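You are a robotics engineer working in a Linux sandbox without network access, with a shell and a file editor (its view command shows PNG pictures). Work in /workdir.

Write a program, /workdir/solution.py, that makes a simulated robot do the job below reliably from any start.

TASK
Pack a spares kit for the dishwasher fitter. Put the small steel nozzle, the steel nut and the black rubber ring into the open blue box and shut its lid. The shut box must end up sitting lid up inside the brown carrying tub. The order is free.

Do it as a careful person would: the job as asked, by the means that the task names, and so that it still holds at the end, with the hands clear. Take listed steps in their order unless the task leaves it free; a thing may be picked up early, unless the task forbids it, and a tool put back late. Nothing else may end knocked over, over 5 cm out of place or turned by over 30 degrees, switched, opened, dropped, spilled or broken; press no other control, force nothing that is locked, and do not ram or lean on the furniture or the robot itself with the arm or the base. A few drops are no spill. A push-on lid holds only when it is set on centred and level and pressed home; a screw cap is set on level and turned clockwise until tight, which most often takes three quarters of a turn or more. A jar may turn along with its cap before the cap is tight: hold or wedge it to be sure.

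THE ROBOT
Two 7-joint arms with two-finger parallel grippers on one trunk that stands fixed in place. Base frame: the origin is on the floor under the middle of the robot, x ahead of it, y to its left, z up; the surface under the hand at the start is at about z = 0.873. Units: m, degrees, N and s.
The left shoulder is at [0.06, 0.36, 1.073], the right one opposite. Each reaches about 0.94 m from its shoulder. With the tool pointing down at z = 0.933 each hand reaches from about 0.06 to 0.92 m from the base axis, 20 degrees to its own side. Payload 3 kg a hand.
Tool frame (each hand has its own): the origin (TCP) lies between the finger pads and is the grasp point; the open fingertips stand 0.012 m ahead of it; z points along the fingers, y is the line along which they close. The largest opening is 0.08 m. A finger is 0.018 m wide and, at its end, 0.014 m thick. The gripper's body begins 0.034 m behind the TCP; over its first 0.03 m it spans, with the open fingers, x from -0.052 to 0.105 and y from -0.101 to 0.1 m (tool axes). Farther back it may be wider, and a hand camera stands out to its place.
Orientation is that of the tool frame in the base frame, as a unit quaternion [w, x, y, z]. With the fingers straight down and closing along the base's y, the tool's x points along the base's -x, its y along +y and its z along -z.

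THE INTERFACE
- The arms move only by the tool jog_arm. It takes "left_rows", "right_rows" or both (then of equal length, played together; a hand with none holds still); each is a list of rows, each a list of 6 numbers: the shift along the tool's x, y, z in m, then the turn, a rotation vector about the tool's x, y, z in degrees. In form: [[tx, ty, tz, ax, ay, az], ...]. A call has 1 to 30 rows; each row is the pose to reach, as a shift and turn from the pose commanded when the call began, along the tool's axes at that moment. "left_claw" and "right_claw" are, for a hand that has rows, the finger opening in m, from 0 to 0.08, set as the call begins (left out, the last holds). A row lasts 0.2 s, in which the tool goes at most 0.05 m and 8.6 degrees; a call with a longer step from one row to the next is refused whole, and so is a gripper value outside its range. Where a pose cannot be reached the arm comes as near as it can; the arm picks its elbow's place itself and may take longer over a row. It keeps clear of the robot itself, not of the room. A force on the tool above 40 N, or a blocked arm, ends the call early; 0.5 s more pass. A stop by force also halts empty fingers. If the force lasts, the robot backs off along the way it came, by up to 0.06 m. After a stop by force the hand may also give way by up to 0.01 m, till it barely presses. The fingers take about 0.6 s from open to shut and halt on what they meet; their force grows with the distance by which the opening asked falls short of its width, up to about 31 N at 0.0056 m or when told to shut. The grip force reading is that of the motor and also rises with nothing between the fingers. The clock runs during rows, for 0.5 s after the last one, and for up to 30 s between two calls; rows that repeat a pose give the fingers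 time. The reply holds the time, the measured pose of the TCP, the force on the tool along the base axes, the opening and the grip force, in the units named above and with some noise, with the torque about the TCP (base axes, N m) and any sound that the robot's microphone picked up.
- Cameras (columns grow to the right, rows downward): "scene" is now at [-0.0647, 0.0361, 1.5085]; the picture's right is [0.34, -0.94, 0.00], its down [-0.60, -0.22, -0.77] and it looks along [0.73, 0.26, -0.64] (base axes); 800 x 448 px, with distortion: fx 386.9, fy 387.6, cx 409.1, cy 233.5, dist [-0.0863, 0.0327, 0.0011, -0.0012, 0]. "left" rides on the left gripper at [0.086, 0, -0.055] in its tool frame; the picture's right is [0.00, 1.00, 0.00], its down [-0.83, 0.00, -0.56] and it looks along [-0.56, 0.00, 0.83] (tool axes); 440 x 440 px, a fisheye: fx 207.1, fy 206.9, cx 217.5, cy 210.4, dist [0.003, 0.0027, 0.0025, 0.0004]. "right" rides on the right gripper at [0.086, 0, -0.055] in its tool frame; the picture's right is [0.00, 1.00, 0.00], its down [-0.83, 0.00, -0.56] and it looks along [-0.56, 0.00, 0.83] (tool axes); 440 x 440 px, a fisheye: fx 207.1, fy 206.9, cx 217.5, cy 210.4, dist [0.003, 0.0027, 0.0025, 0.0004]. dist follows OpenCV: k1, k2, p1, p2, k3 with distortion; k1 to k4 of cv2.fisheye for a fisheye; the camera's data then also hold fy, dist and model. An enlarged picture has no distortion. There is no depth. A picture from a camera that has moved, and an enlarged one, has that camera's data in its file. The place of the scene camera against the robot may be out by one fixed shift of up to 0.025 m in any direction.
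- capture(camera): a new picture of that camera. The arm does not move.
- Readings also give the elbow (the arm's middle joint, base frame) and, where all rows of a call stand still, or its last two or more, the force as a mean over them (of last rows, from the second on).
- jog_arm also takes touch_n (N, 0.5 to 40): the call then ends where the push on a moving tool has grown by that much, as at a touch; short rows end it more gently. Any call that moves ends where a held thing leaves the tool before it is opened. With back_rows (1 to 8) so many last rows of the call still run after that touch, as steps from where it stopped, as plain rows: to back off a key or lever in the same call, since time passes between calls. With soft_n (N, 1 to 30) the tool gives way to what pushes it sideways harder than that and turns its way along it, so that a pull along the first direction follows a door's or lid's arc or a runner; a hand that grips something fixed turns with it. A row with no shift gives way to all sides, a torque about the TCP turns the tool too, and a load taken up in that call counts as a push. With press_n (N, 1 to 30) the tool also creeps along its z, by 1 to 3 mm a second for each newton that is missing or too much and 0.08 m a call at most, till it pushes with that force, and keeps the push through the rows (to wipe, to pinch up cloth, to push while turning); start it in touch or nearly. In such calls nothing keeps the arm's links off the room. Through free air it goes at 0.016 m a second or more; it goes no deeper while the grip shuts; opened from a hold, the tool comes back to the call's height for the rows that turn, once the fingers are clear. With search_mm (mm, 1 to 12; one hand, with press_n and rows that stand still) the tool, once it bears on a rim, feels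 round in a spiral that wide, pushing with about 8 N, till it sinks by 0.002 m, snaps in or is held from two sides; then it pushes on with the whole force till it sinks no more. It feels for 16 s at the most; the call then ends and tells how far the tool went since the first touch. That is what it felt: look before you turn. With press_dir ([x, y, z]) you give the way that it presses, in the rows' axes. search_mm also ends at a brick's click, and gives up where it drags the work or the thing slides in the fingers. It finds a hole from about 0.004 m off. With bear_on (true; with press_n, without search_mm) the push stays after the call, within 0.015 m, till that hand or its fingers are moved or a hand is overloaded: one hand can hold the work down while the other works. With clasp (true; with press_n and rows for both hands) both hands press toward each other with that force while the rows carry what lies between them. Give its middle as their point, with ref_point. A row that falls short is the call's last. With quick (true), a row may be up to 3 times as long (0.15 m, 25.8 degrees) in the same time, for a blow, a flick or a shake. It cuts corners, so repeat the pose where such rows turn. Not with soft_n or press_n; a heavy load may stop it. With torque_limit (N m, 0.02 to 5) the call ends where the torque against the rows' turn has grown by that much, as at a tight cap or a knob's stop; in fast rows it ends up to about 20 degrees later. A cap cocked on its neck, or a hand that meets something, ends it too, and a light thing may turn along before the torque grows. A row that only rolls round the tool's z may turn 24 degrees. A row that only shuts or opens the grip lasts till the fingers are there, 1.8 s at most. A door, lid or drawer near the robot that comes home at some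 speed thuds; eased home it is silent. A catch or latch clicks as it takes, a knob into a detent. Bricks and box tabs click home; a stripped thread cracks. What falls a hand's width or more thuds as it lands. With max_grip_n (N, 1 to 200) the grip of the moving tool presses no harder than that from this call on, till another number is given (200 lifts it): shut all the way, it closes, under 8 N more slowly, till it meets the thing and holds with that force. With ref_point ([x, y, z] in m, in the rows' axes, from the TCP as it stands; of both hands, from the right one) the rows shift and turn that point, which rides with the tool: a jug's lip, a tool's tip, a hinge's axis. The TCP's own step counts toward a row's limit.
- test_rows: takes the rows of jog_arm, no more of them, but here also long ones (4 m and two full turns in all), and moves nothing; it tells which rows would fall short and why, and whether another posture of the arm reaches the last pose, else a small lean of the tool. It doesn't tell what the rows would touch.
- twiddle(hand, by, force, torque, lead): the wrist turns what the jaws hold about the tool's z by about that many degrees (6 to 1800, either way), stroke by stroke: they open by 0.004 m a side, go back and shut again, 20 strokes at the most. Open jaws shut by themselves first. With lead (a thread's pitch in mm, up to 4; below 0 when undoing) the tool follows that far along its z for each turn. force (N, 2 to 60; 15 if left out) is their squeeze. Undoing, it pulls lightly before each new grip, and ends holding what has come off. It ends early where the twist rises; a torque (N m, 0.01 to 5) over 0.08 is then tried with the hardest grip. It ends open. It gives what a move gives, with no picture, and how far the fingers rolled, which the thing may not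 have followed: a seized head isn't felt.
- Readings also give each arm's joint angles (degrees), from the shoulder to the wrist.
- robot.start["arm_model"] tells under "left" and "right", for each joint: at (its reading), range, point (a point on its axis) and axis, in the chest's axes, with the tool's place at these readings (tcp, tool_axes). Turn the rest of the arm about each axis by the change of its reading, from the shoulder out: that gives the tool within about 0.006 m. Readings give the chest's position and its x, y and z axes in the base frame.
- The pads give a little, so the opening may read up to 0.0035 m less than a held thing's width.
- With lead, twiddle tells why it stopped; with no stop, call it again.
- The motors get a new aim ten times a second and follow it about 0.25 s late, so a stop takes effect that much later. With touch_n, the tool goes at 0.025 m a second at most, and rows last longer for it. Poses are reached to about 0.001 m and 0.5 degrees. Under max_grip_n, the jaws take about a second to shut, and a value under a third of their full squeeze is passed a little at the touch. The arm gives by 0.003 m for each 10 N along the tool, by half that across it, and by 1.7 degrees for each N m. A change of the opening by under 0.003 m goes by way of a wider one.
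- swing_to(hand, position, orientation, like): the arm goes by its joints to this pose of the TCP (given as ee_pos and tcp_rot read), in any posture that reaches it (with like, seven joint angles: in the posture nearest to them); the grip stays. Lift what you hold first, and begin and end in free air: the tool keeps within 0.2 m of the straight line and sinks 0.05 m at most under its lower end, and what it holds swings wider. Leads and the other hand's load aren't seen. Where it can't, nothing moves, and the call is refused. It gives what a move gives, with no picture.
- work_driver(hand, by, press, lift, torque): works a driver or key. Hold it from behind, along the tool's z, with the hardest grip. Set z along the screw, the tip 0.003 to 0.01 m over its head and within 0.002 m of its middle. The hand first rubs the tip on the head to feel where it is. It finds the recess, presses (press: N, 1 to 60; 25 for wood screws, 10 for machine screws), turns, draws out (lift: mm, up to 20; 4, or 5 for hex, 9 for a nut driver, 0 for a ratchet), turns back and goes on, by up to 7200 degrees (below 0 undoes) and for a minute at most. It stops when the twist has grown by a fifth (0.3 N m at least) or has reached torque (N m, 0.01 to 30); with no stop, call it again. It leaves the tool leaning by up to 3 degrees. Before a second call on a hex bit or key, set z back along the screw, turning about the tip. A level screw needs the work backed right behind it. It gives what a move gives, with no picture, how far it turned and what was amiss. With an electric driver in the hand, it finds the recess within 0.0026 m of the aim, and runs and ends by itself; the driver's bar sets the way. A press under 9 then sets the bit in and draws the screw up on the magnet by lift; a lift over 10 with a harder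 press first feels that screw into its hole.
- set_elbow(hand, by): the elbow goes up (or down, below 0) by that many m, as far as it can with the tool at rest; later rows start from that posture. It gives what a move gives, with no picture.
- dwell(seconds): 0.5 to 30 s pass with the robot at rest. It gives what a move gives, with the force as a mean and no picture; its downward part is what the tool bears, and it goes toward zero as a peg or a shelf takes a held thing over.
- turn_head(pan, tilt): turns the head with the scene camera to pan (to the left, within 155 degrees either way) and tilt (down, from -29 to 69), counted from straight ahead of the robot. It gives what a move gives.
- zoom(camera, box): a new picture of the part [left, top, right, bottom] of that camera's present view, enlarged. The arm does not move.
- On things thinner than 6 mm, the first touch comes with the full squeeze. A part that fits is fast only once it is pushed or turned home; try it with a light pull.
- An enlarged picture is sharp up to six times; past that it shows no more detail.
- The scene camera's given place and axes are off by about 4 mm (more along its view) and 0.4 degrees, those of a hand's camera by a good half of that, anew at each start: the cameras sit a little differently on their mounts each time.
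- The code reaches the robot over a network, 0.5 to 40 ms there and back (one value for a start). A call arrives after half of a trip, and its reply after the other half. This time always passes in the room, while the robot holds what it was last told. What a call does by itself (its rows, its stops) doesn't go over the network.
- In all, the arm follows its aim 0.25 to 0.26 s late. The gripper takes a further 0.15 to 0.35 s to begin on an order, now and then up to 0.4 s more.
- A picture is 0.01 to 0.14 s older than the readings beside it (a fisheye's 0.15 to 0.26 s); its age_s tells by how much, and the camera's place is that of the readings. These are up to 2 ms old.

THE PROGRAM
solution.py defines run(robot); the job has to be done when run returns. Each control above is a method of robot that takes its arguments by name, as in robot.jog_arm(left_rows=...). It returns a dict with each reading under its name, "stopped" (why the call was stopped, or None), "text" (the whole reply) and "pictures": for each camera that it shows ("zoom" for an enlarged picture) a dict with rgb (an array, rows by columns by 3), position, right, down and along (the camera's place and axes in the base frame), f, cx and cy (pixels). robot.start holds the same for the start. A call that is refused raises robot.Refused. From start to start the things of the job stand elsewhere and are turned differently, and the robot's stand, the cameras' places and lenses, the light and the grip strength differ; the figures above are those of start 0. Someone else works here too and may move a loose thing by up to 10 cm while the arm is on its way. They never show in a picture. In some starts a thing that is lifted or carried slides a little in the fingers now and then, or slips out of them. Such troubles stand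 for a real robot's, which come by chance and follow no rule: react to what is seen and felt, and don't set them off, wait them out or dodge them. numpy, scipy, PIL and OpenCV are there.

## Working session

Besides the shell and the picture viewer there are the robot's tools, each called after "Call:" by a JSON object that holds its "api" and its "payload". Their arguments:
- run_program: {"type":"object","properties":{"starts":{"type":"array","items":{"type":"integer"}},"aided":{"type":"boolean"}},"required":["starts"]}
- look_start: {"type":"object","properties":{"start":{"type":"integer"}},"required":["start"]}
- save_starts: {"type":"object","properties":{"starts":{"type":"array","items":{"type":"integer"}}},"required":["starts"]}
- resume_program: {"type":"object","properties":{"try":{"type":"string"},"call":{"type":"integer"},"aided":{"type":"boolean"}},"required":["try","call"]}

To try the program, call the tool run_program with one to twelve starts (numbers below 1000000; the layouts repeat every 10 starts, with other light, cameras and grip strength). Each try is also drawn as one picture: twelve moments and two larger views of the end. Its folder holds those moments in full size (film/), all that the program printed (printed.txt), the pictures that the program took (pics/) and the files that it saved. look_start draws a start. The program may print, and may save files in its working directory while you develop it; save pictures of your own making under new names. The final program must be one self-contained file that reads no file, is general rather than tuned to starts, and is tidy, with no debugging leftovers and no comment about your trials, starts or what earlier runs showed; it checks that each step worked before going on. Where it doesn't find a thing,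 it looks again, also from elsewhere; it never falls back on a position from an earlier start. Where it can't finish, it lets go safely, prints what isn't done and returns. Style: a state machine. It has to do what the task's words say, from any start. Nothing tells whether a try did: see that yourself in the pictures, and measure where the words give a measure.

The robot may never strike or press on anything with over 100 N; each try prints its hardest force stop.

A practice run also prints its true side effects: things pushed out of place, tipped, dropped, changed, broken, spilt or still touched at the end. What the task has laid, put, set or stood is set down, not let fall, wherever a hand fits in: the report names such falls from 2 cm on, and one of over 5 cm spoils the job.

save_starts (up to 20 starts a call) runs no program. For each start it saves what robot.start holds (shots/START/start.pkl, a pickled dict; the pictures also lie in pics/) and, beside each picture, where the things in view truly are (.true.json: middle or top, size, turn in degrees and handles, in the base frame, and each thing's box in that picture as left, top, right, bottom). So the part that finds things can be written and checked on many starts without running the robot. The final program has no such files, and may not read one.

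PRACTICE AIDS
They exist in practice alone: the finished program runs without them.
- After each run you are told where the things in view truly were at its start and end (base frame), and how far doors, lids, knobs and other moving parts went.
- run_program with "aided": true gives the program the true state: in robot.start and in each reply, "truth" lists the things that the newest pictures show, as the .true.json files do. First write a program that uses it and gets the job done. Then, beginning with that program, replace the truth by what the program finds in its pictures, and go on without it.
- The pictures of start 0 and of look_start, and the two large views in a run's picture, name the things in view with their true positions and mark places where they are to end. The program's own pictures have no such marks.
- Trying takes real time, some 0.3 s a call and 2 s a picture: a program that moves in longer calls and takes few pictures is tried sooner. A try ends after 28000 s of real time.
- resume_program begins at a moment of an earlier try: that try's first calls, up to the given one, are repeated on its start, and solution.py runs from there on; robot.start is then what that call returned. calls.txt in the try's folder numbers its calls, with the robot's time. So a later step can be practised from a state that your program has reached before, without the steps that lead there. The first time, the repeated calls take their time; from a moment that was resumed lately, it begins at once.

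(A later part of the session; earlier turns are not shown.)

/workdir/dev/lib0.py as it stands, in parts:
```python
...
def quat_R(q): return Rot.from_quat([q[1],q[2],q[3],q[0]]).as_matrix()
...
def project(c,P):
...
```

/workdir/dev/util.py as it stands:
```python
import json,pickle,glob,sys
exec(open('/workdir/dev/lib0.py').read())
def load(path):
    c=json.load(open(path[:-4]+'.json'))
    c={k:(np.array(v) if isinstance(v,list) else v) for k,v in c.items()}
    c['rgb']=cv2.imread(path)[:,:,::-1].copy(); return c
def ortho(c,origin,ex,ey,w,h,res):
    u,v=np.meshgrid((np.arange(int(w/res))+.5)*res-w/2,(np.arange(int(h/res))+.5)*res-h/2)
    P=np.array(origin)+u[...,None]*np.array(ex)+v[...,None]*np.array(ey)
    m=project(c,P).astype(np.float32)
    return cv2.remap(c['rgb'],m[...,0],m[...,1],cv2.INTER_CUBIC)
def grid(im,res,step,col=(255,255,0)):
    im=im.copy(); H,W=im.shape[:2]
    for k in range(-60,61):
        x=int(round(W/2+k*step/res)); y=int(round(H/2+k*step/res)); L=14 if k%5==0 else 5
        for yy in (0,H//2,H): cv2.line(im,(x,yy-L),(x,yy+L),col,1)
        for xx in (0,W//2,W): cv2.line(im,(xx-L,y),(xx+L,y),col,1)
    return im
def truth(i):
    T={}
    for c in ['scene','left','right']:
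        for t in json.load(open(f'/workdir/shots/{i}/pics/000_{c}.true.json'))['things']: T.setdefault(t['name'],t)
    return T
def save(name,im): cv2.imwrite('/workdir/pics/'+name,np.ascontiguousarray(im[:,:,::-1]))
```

View /workdir/pics/b.png

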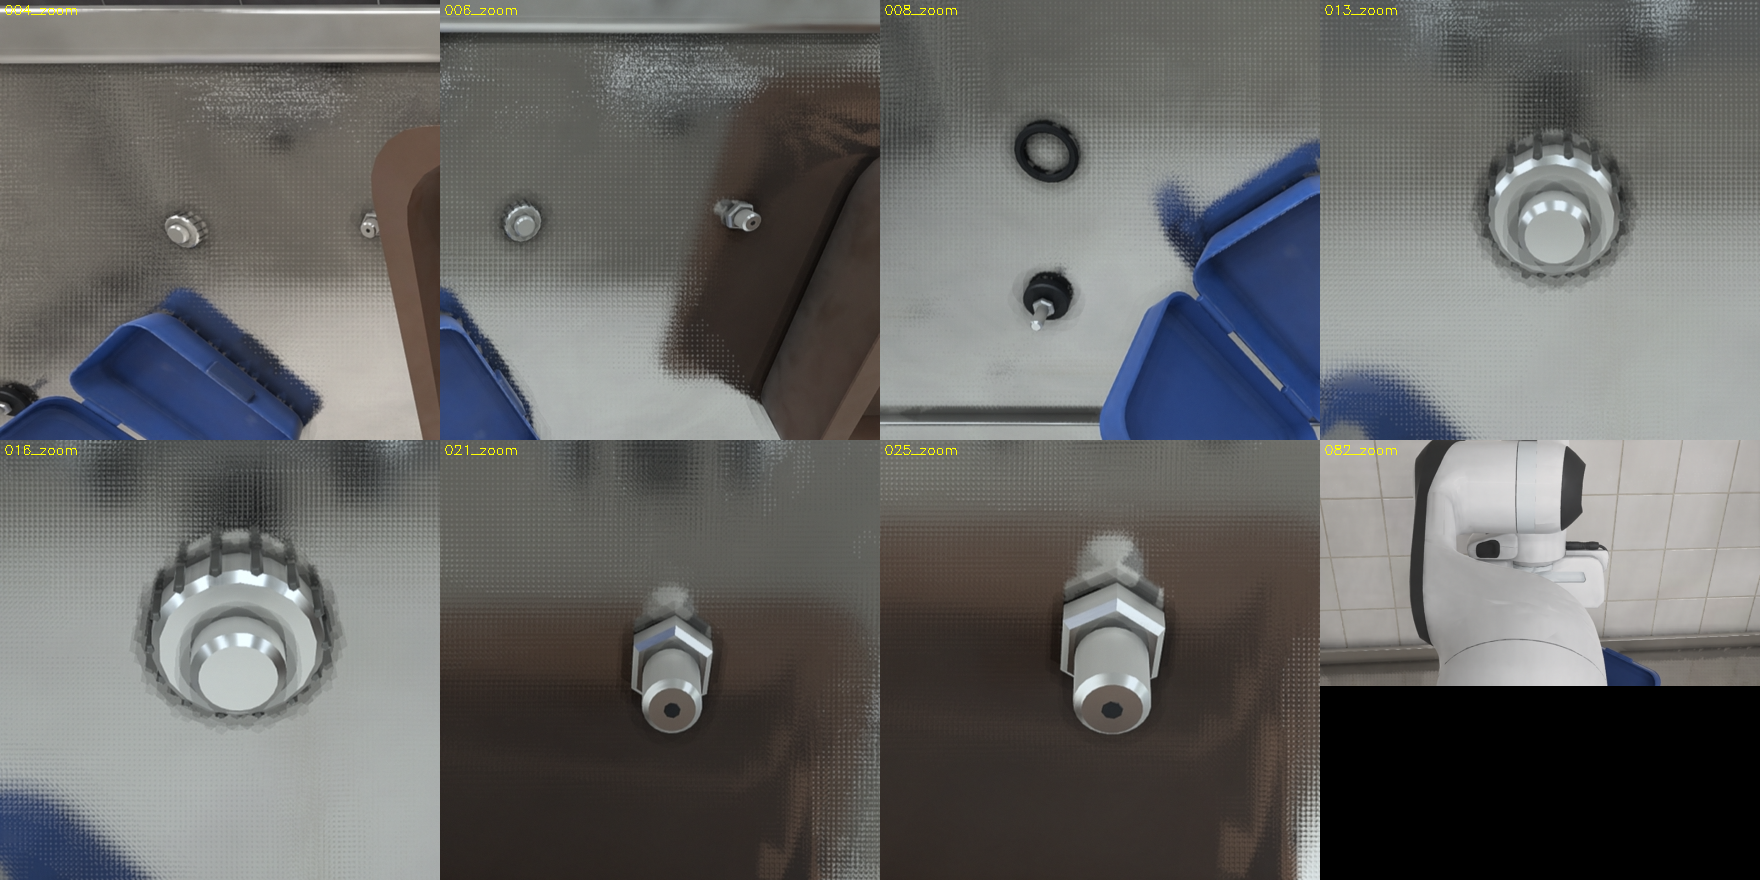

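```bash
cd /workdir; python3 - <<'EOF'
import pickle
L=pickle.load(open('runs/009_start9/log.pkl','rb'))
for i,(n,k,r) in enumerate(L):
    if n=='jog_arm' and 22<=i<=47 and i%3!=0 or i in(59,60,61): print(i+1,r.get('right_ee_pos'),r.get('right_joint angles'),r.get('right_elbow'),r.get("right joints allow a turn about the tool's z of"))
print([ (k['box'],r['pictures']['zoom']['f'],r['pictures']['zoom']['cx'],r['pictures']['zoom']['cy'],r['text']) for n,k,r in L if n=='zoom'][:5])
import numpy as np
im=[r for n,k,r in L if n=='zoom'][3]['pictures']['zoom']['rgb'].astype(float).mean(2)
for blk in (im[20:148,20:148],im[300:428,280:408]):
    F=np.abs(np.fft.fft2((blk-blk.mean())*np.outer(np.hanning(128),np.hanning(128)))); F[:6,:6]=F[-6:,:6]=F[:6,-6:]=F[-6:,-6:]=0
    idx=np.dstack(np.unravel_index(np.argsort(-F.ravel())[:16],F.shape))[0]; print([(int(a),int(b),int(F[a,b])) for a,b in idx])
EOF
```

```text
23 [0.3984, -0.2495, 1.0497] [9.7, -33.8, 8.1, 154.3, 5.2, 59.0, -76.1] [-0.0513, -0.3668, 1.3799] [240.0, -190.0]
24 [0.2904, -0.2508, 0.9407] [-22.8, -73.1, 62.4, 173.9, 60.7, 75.9, -16.8] [-0.1799, -0.1791, 1.2] [140.0, -190.0]
26 [0.2908, -0.2499, 0.9398] [-31.7, -92.3, 70.6, 172.5, 71.4, 94.7, -24.3] [-0.1703, -0.1268, 1.0882] [140.0, -190.0]
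27 [0.3104, -0.2494, 0.9385] [-36.2, -85.9, 71.0, 169.3, 70.5, 89.7, -26.4] [-0.1475, -0.1107, 1.1261] [140.0, -200.0]
29 [0.3077, -0.2511, 0.9418] [-33.5, -82.4, 68.9, 170.1, 67.7, 85.9, -24.5] [-0.1562, -0.1236, 1.1438] [140.0, -200.0]
30 [0.3304, -0.2501, 0.9386] [-39.8, -79.3, 71.1, 166.5, 69.2, 84.2, -26.7] [-0.1231, -0.1063, 1.1584] [140.0, -280.0]
32 [0.3313, -0.2494, 0.9392] [-39.4, -79.1, 71.1, 166.5, 68.9, 83.6, -26.3] [-0.1252, -0.1094, 1.158] [140.0, -280.0]
33 [0.3447, -0.2492, 0.9395] [-42.9, -77.0, 71.7, 164.3, 69.0, 82.5, -28.1] [-0.106, -0.0956, 1.169] [150.0, -270.0]
35 [0.3444, -0.2496, 0.9399] [-42.5, -77.3, 71.7, 164.6, 69.2, 82.5, -28.0] [-0.1099, -0.1005, 1.1712] [150.0, -270.0]
36 [0.3547, -0.2493, 0.94] [-45.1, -76.0, 72.4, 162.8, 69.2, 81.8, -28.3] [-0.0968, -0.0899, 1.1737] [150.0, -270.0]
38 [0.356, -0.2519, 0.9413] [-45.3, -76.4, 72.1, 163.1, 69.5, 81.9, -29.2] [-0.095, -0.0905, 1.1719] [150.0, -270.0]
39 [0.364, -0.2503, 0.94] [-47.4, -75.3, 73.2, 161.2, 69.1, 81.4, -29.2] [-0.0827, -0.0859, 1.1768] [150.0, -270.0]
41 [0.3655, -0.249, 0.9406] [-47.5, -75.3, 73.1, 161.2, 69.6, 81.3, -29.3] [-0.0849, -0.0835, 1.1784] [150.0, -270.0]
42 [0.3798, -0.25, 0.94] [-50.9, -73.6, 74.3, 158.9, 69.6, 80.3, -30.3] [-0.0664, -0.0825, 1.1846] [150.0, -270.0]
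44 [0.3783, -0.2496, 0.9403] [-50.2, -74.4, 74.2, 159.2, 69.6, 80.5, -30.0] [-0.068, -0.0749, 1.1796] [150.0, -270.0]
45 [0.601, -0.6218, 1.0998] [-123.9, -34.5, 84.3, 116.3, 54.9, 61.1, -61.3] [0.2266, -0.2639, 1.3372] [180.0, -220.0]
47 [0.8014, -0.6189, 0.8887] [-162.0, -64.2, 122.9, 78.0, 72.4, 53.8, -53.7] [0.3688, -0.3338, 1.1686] [170.0, -150.0]
48 [0.7999, -0.6183, 0.9397] [-160.7, -60.6, 119.6, 78.2, 69.4, 58.2, -51.6] [0.3631, -0.3292, 1.1941] [170.0, -150.0]
60 [0.8511, -0.6172, 0.9394] [-163.8, -86.4, 89.6, 59.5, 100.7, 77.4, -44.6] [0.3846, -0.3512, 1.0943] [160.0, -160.0]
61 [0.5137, -0.1649, 1.235] [-81.1, -63.6, 57.2, 102.9, 54.4, 111.7, -166.1] [0.0884, -0.0894, 1.2509] [290.0, -70.0]
62 [0.5009, -0.1002, 1.2493] [-76.2, -59.4, 59.9, 97.0, 53.0, 111.7, -183.7] [0.066, -0.0976, 1.2694] [310.0, -50.0]
[([57, 103, 177, 223], 484.4, 535.9, 380.8, '2.34 times; it has an f, cx and cy of its own'), ([239, 101, 359, 221], 540.4, -56.5, 395.4, '2.61 times; it has an f, cx and cy of its own'), ([118, 136, 238, 256], 674.8, 369.3, 275.8, '3.26 times; it has an f, cx and cy of its own'), ([166, 133, 266, 233], 850.4, 226.7, 342.5, '4.11 times; it has an f, cx and cy of its own'), ([165, 161, 265, 261], 873.5, 231.3, 217.1, '4.22 times; it has an f, cx and cy of its own')]
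[(103, 0, 9351), (25, 0, 9351), (0, 25, 7909), (0, 103, 7909), (26, 0, 5816), (102, 0, 5816), (127, 25, 5153), (1, 103, 5153), (103, 103, 4911), (25, 25, 4911), (103, 25, 4818), (25, 103, 4818), (103, 127, 4790), (25, 1, 4790), (127, 103, 4720), (1, 25, 4720)]
[(103, 103, 1086), (25, 25, 1086), (25, 127, 971), (103, 1, 971), (26, 127, 938), (102, 1, 938), (26, 0, 930), (102, 0, 930), (25, 0, 926), (103, 0, 926), (103, 126, 896), (25, 2, 896), (0, 25, 853), (0, 103, 853), (127, 103, 796), (1, 25, 796)]
```

```bash
cd /workdir; cat > dev/p1_model.py <<'EOF'
"""Pack a nozzle, a nut and a rubber ring into the blue box, stand it in the brown tub and shut it.

The shut box is wider than the jaws open, so the box travels open, held by one wall, and its lid
is shut in the tub. The file has four parts: a model of the things and the arms, a planner on that
model, the finding of things in the hand cameras' pictures, and the state machine that does the job.

A pose of a hand is [x, y, z, yaw, roll, pitch] (m, degrees); all angles zero is fingers down,
closing along the base's y. A stance of the box or the tub is [x, y, z of its foot, yaw], with the
long side along its own x and the box's hinge toward its own +y.
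"""
from dataclasses import dataclass, field, replace
from itertools import islice, product

import cv2
import numpy as np
from scipy import ndimage, optimize
from scipy.spatial.transform import Rotation

# ---------------------------------------------------------------------------------------------
# The things and the arms
# ---------------------------------------------------------------------------------------------

COUNTER_Z = 0.873
LIP_HEIGHT, LIP_TO_RAIL = 0.014, 0.48
TUB_RIM, TUB_HEIGHT, TUB_FLOOR = (0.25, 0.17, 0.04), 0.13, 0.008  # rim: half sides, corner radius
TUB_FLANGE, TUB_TAPER = 0.018, 0.17
BOX_RIM, BOX_HEIGHT, BOX_FLOOR = (0.105, 0.069, 0.025), 0.043, 0.004
BOX_WALL, BOX_TAPER = 0.003, 0.14
HINGE_Y, HINGE_Z = 0.071, 0.044
LID_LENGTH, LID_DEPTH, LID_OPEN = 0.14, 0.023, 105.0

SIDE = {"left": 1, "right": -1}
SHOULDER = {"left": np.array([0.06, 0.36, 1.073]), "right": np.array([0.06, -0.36, 1.073])}
UPPER_ARM, FOREARM, FOREARM_KINK = 0.3266, 0.3928, np.radians(12.1)
WRIST_OFFSET, TOOL_LENGTH, FINGERTIP = 0.088, 0.207, 0.012
WRIST_REACH = (0.235, 0.711)  # nearer a joint's limit the arm swings its elbow out of the model
LAST_JOINT_RANGE = (-178.0, 88.0)
UP = np.array([0.0, 0.0, 1.0])
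FINGERS_DOWN = np.diag([-1.0, 1.0, -1.0])

# Spheres [x, y, z, radius] in the tool frame. The radii include a safety margin.
FINGER_SPHERES = np.array([[-0.003, 0.007, 0.005, 0.011], [0.003, 0.007, 0.005, 0.011],
                           [0, 0.008, -0.005, 0.012], [0, 0.016, -0.017, 0.013],
                           [0, 0.018, -0.028, 0.013]])
HAND_SPHERES = np.array(
    [[0, y, -0.056, 0.028] for y in np.linspace(-0.08, 0.08, 9)]
    + [[x, y, -0.045, 0.016] for x in (-0.01, 0.01) for y in (-0.091, 0.091)]
    + [[0, y, -0.087, 0.037] for y in np.linspace(-0.074, 0.074, 6)]
    + [[-0.038, y, z, 0.025] for y in (-0.015, 0.015) for z in (-0.068, -0.095)]
    + [[0.094, 0, -0.067, 0.03], [0.06, 0, -0.09, 0.02], [0, 0, -0.13, 0.056], [0, 0, -0.2, 0.06],
       [0, -0.068, -0.128, 0.04], [0, 0.068, -0.12, 0.036]])


def unit(v):
    return v / (np.linalg.norm(v, axis=-1, keepdims=True) + 1e-12)


def dot(a, b):
    return np.sum(a * b, axis=-1, keepdims=True)


def wrap(degrees):
    return (degrees + 180.0) % 360.0 - 180.0


def tool_axes(poses):
    """The tool's x, y and z axes as the columns of a matrix, for one pose or many."""
    return Rotation.from_euler("ZXY", poses[..., 3:], degrees=True).as_matrix() @ FINGERS_DOWN


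def backed_off(poses, distance):
    """The poses drawn back along the fingers."""
    moved = np.array(poses, float)
    moved[..., :3] -= distance * tool_axes(moved)[..., 2]
    return moved


def raised(poses, height):
    return poses + np.array([0, 0, height, 0, 0, 0])


def bearing(hand, points):
    """The direction from the shoulder to the points, seen from above."""
    offset = points[..., :3] - SHOULDER[hand]
    return np.degrees(np.arctan2(offset[..., 1], offset[..., 0]))


def to_world(stance, points):
    cos, sin = np.cos(np.radians(stance[..., 3])), np.sin(np.radians(stance[..., 3]))
    x, y, z = np.moveaxis(np.asarray(points, float), -1, 0)
    return np.stack([stance[..., 0] + cos * x - sin * y, stance[..., 1] + sin * x + cos * y,
                     stance[..., 2] + z], axis=-1)


def to_local(stance, points):
    cos, sin = np.cos(np.radians(stance[..., 3])), np.sin(np.radians(stance[..., 3]))
    x, y, z = np.moveaxis(points - stance[..., :3], -1, 0)
    return np.stack([cos * x + sin * y, cos * y - sin * x, z], axis=-1)


def pose_at(stance, local_pose):
    """A hand's pose in the base frame, from its pose against the box."""
    angles = local_pose[..., 3:] + stance[..., 3:] * [1, 0, 0]
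    return np.concatenate([to_world(stance, local_pose[..., :3]), angles], axis=-1)


def stance_under(poses, local_pose):
    """The stance of the box that hands in these poses hold with the given grip."""
    yaw = poses[..., 3:4] - local_pose[..., 3:4]
    offset = to_world(np.concatenate([0 * poses[..., :3], yaw], axis=-1), local_pose[..., :3])
    return np.concatenate([poses[..., :3] - offset, yaw], axis=-1)


def outline(rim, inset, z, spacing):
    """Evenly spaced points round a rounded rectangle, at the height z."""
    half_x, half_y, radius = rim
    angle = np.radians([90 * corner + a for corner in range(4) for a in range(0, 91, 15)])
    centre = np.repeat([[1, 1], [-1, 1], [-1, -1], [1, -1]], 7, axis=0) * [half_x - radius,
                                                                           half_y - radius]
    path = centre + (radius - inset) * np.column_stack([np.cos(angle), np.sin(angle)])
    path = np.vstack([path, path[0]])
    run = np.r_[0, np.cumsum(np.linalg.norm(np.diff(path, axis=0), axis=1))]
    at = np.linspace(0, run[-1], int(run[-1] / spacing), endpoint=False)
    return np.column_stack([np.interp(at, run, path[:, 0]), np.interp(at, run, path[:, 1]),
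                            np.full(len(at), z)])


def swung(points, angle):
    """Points of the shut lid, in the box's frame, swung open about the hinge."""
    cos, sin = np.cos(np.radians(angle)), np.sin(np.radians(angle))
    x, y, z = np.moveaxis(np.asarray(points, float) - [0, HINGE_Y, HINGE_Z], -1, 0)
    return np.stack([x, HINGE_Y + cos * y + sin * z, HINGE_Z - sin * y + cos * z], axis=-1)


def box_points(lid, spacing):
    """Points along the foot, the rim and the lid's two edges, in the box's frame."""
    body = [outline(BOX_RIM, BOX_TAPER * BOX_HEIGHT, 0, spacing),
            outline(BOX_RIM, 0, BOX_HEIGHT, spacing)]
    cover = [outline(BOX_RIM, 0, HINGE_Z, spacing),
             outline(BOX_RIM, 0.004, HINGE_Z + LID_DEPTH, spacing)]
    return np.vstack(body), swung(np.vstack(cover), lid)


def rim_distance(rim, points):
    """How far the points lie outside a rounded rectangle, seen from above."""
    half_x, half_y, radius = rim
    return corner_distance(np.abs(points[..., 0]) - half_x + radius,
                           np.abs(points[..., 1]) - half_y + radius) - radius


def corner_distance(a, b):
    """Signed distance from the region where both a and b are below zero."""
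    return np.hypot(np.maximum(a, 0), np.maximum(b, 0)) + np.minimum(np.maximum(a, b), 0)


def box_distance(points, lid):
    """Distance from the box's walls and lid, for points in the box's frame."""
    above = points[..., 2] - BOX_HEIGHT
    out = rim_distance(BOX_RIM, points) - BOX_TAPER * np.minimum(above, 0)
    walls = corner_distance(np.maximum(out, -BOX_WALL - out), above)
    shut = swung(points, -lid)
    off_plane = np.abs(shut[..., 2] - HINGE_Z - LID_DEPTH / 2) - LID_DEPTH / 2
    return np.minimum(walls, corner_distance(rim_distance(BOX_RIM, shut) - 0.003, off_plane))


def tub_distance(points):
    """Distance from the tub's walls, for points in the tub's frame."""
    above = points[..., 2] - TUB_HEIGHT
    out = rim_distance(TUB_RIM, points)
    return corner_distance(np.maximum(out, TUB_TAPER * np.minimum(above, 0) - TUB_FLANGE - out),
                           above)


@dataclass(eq=False)
class Thing:
    """A small thing: its kind ("ring", "steel" or "other") and the middle of its foot."""
    kind: str
    place: np.ndarray
    radius: float
    height: float

    def distance(self, points):
        offset = points - self.place
        return corner_distance(np.hypot(offset[..., 0], offset[..., 1]) - self.radius,
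                               offset[..., 2] - self.height)


@dataclass
class Scene:
    """What is known of the counter. The places of packed things are in the box's frame."""
    lip_x: float
    tub: np.ndarray
    box: np.ndarray
    lid: float = LID_OPEN
    loose: list = field(default_factory=list)
    packed: list = field(default_factory=list)

    @property
    def parts(self):
        return [thing for thing in self.loose if thing.kind != "other"]

    def in_tub(self, point):
        return rim_distance(TUB_RIM, to_local(self.tub, point[..., :3])) < -TUB_FLANGE

    def without(self, thing):
        return replace(self, loose=[other for other in self.loose if other is not thing])

    def distance(self, points):
        """Distance from the tub, the counter's raised edges and the loose things."""
        off_counter = np.minimum(points[..., 0] - self.lip_x,
                                 self.lip_x + LIP_TO_RAIL - points[..., 0])
        nearest = np.minimum(tub_distance(to_local(self.tub, points)),
                             corner_distance(off_counter, points[..., 2] - COUNTER_Z - LIP_HEIGHT))
        for thing in self.loose:
            nearest = np.minimum(nearest, thing.distance(points))
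        return nearest


def arm_posture(hand, poses):
    """The elbow-up posture for each pose: whether it is easy to reach, the wrist, the forearm's
    direction and the axis of the wrist's bend."""
    axes = tool_axes(poses)
    along = axes[:, :, 2]
    head = poses[:, :3] - TOOL_LENGTH * along
    forearm = unit(head - SHOULDER[hand])
    for _ in range(4):
        outward = unit(forearm - dot(forearm, along) * along)
        wrist = head - WRIST_OFFSET * outward
        reach = np.linalg.norm(wrist - SHOULDER[hand], axis=1, keepdims=True)
        line = (wrist - SHOULDER[hand]) / reach
        cosine = (FOREARM ** 2 + reach ** 2 - UPPER_ARM ** 2) / (2 * FOREARM * reach)
        dip = np.arccos(np.clip(cosine, -1, 1)) + FOREARM_KINK
        forearm = line * np.cos(dip) - unit(UP - dot(UP, line) * line) * np.sin(dip)
    twist = np.degrees(np.arctan2(-dot(outward, axes[:, :, 1]), -dot(outward, axes[:, :, 0])))[:, 0]
    turned = poses[:, 3] - bearing(hand, poses)
    last_joint = SIDE[hand] * (turned + wrap(twist - turned))
    easy = ((WRIST_REACH[0] < reach[:, 0]) & (reach[:, 0] < WRIST_REACH[1])
            & (LAST_JOINT_RANGE[0] < last_joint) & (last_joint < LAST_JOINT_RANGE[1])
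            & (dot(forearm, along)[:, 0] < np.cos(np.radians(18))) & (dot(outward, line)[:, 0] > 0))
    return easy, wrist, forearm, SIDE[hand] * np.cross(along, outward)


def arm_spheres(hand, poses, opening):
    """Spheres that cover the fingers (first), the hand and the wrist: centres and radii."""
    finger = FINGER_SPHERES + [0, opening / 2, 0, 0]
    rigid = np.vstack([finger, finger * [1, -1, 1, 1], HAND_SPHERES])
    centres = poses[:, None, :3] + rigid[:, :3] @ tool_axes(poses).transpose(0, 2, 1)
    _, wrist, forearm, inward = arm_posture(hand, poses)
    links = [wrist, wrist + 0.04 * inward, wrist + 0.08 * inward,
             wrist + 0.08 * inward - 0.08 * forearm, wrist + 0.05 * inward - 0.16 * forearm,
             wrist - 0.22 * forearm]
    return (np.concatenate([centres, np.stack(links, axis=1)], axis=1),
            np.r_[rigid[:, 3], 0.063, 0.063, 0.063, 0.055, 0.065, 0.075])


EOF
cat > dev/t_model.py <<'EOF'
exec(open('/workdir/dev/util.py').read())
exec(open('/workdir/dev/p1_model.py').read())
def pose_of(r,h):
    R=quat_R(r[h+'_tcp_rot']); a=Rotation.from_matrix(R@FINGERS_DOWN).as_euler('ZXY',degrees=True)
    p=np.r_[r[h+'_ee_pos'],a]; g=bearing(h,p)+SIDE[h]*r[h+'_joint angles'][6]; p[3]=g+wrap(p[3]-g); return p
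for run,h in (('008_start9','right'),('005_start2','left')):
  L=pickle.load(open(f'/workdir/runs/{run}/log.pkl','rb'))
  for n,k,r in L[::9]:
    if n!='jog_arm': continue
    p=pose_of(r,h)[None]; easy,W,f,inw=arm_posture(h,p); ax=tool_axes(p)[0]
    out=unit(f-dot(f,ax[:,2])*ax[:,2])[0]
    print(p.round(2)[0],easy,'q6',np.degrees(np.arccos(f[0]@ax[:,2])).round(1),'q7',(SIDE[h]*np.degrees(np.arctan2(-out@ax[:,1],-out@ax[:,0]))).round(1),r[h+'_joint angles'][5:],inw.round(2),np.linalg.norm(W[0]-r[h+'_elbow']).round(3))
L=pickle.load(open('/workdir/runs/004_start2/log.pkl','rb')); ims=[]; last=None
for n,k,r in L:
    if n=='jog_arm': last=r
    if n=='zoom' and k['camera']=='scene' and len(ims)<2:
        c=r['pictures']['zoom']; im=c['rgb'].copy(); C,rad=arm_spheres('right',pose_of(last,'right')[None],0.08)
        for P,rr in zip(C[0],rad):
            u=project(c,P); cv2.circle(im,(int(u[0]),int(u[1])),int(c['f']*rr/((P-c['position'])@c['along'])),(255,0,0),1)
        ims.append(im[:,200:])
save('a.png',np.hstack(ims))
EOF
python3 dev/t_model.py
```

```text
[ 0.47 -0.19  0.96  0.    0.    0.  ] [ True] q6 41.5 q7 22.9 [41.6, 20.3] [[-0.39  0.92 -0.  ]] 0.393
[ 4.700e-01 -1.000e-02  9.200e-01  8.988e+01 -2.300e-01 -1.782e+01] [ True] q6 27.0 q7 -75.8 [25.9, -72.7] [[-0.23  0.93  0.3 ]] 0.395
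[  0.7   -0.2    0.91  35.19  -0.42 -18.45] [ True] q6 23.0 q7 -34.6 [23.1, -34.1] [[-0.03  0.98  0.18]] 0.397
[ 0.54 -0.45  0.89  0.23 -0.23  0.23] [ True] q6 32.6 q7 -10.3 [32.5, -12.7] [[ 0.18  0.98 -0.  ]] 0.395
[ 6.600e-01 -2.200e-01  1.090e+00 -5.477e+01  1.000e-01  5.000e-02] [ True] q6 67.4 q7 67.5 [67.4, 66.9] [[-0.22  0.98  0.  ]] 0.393
[ 0.63 -0.18  0.9  35.87 -8.71  0.29] [ True] q6 39.6 q7 -7.0 [39.9, -5.5] [[-0.48  0.87 -0.15]] 0.392
[ 0.63 -0.18  1.1  36.01 -8.89  0.11] [ True] q6 64.7 q7 -12.5 [64.8, -12.1] [[-0.39  0.91 -0.15]] 0.393
[ 0.63 -0.18  0.95 36.09 -8.88 -0.24] [ True] q6 44.1 q7 -8.7 [44.3, -7.9] [[-0.45  0.88 -0.15]] 0.394
[  0.65  -0.22   1.01 -52.21  -0.26   0.  ] [ True] q6 57.0 q7 65.9 [56.9, 64.3] [[-0.24  0.97 -0.  ]] 0.39
[  0.67  -0.08   1.1  -67.98   0.19   0.13] [ True] q6 87.0 q7 -32.2 [87.4, -28.2] [[-0.58 -0.81 -0.  ]] 0.394
[ 0.69  0.09  0.96 22.28  3.22 -0.87] [ True] q6 60.4 q7 47.5 [60.3, 47.8] [[-0.43 -0.9  -0.05]] 0.394
[ 0.69  0.09  0.97 22.48  5.37 -1.77] [ True] q6 62.6 q7 49.2 [62.6, 49.2] [[-0.45 -0.89 -0.08]] 0.393
[ 0.45  0.4   1.25 -0.11  0.11  0.11] [ True] q6 88.1 q7 -5.9 [88.3, -0.5] [[ 0.1  -0.99 -0.  ]] 0.393
```

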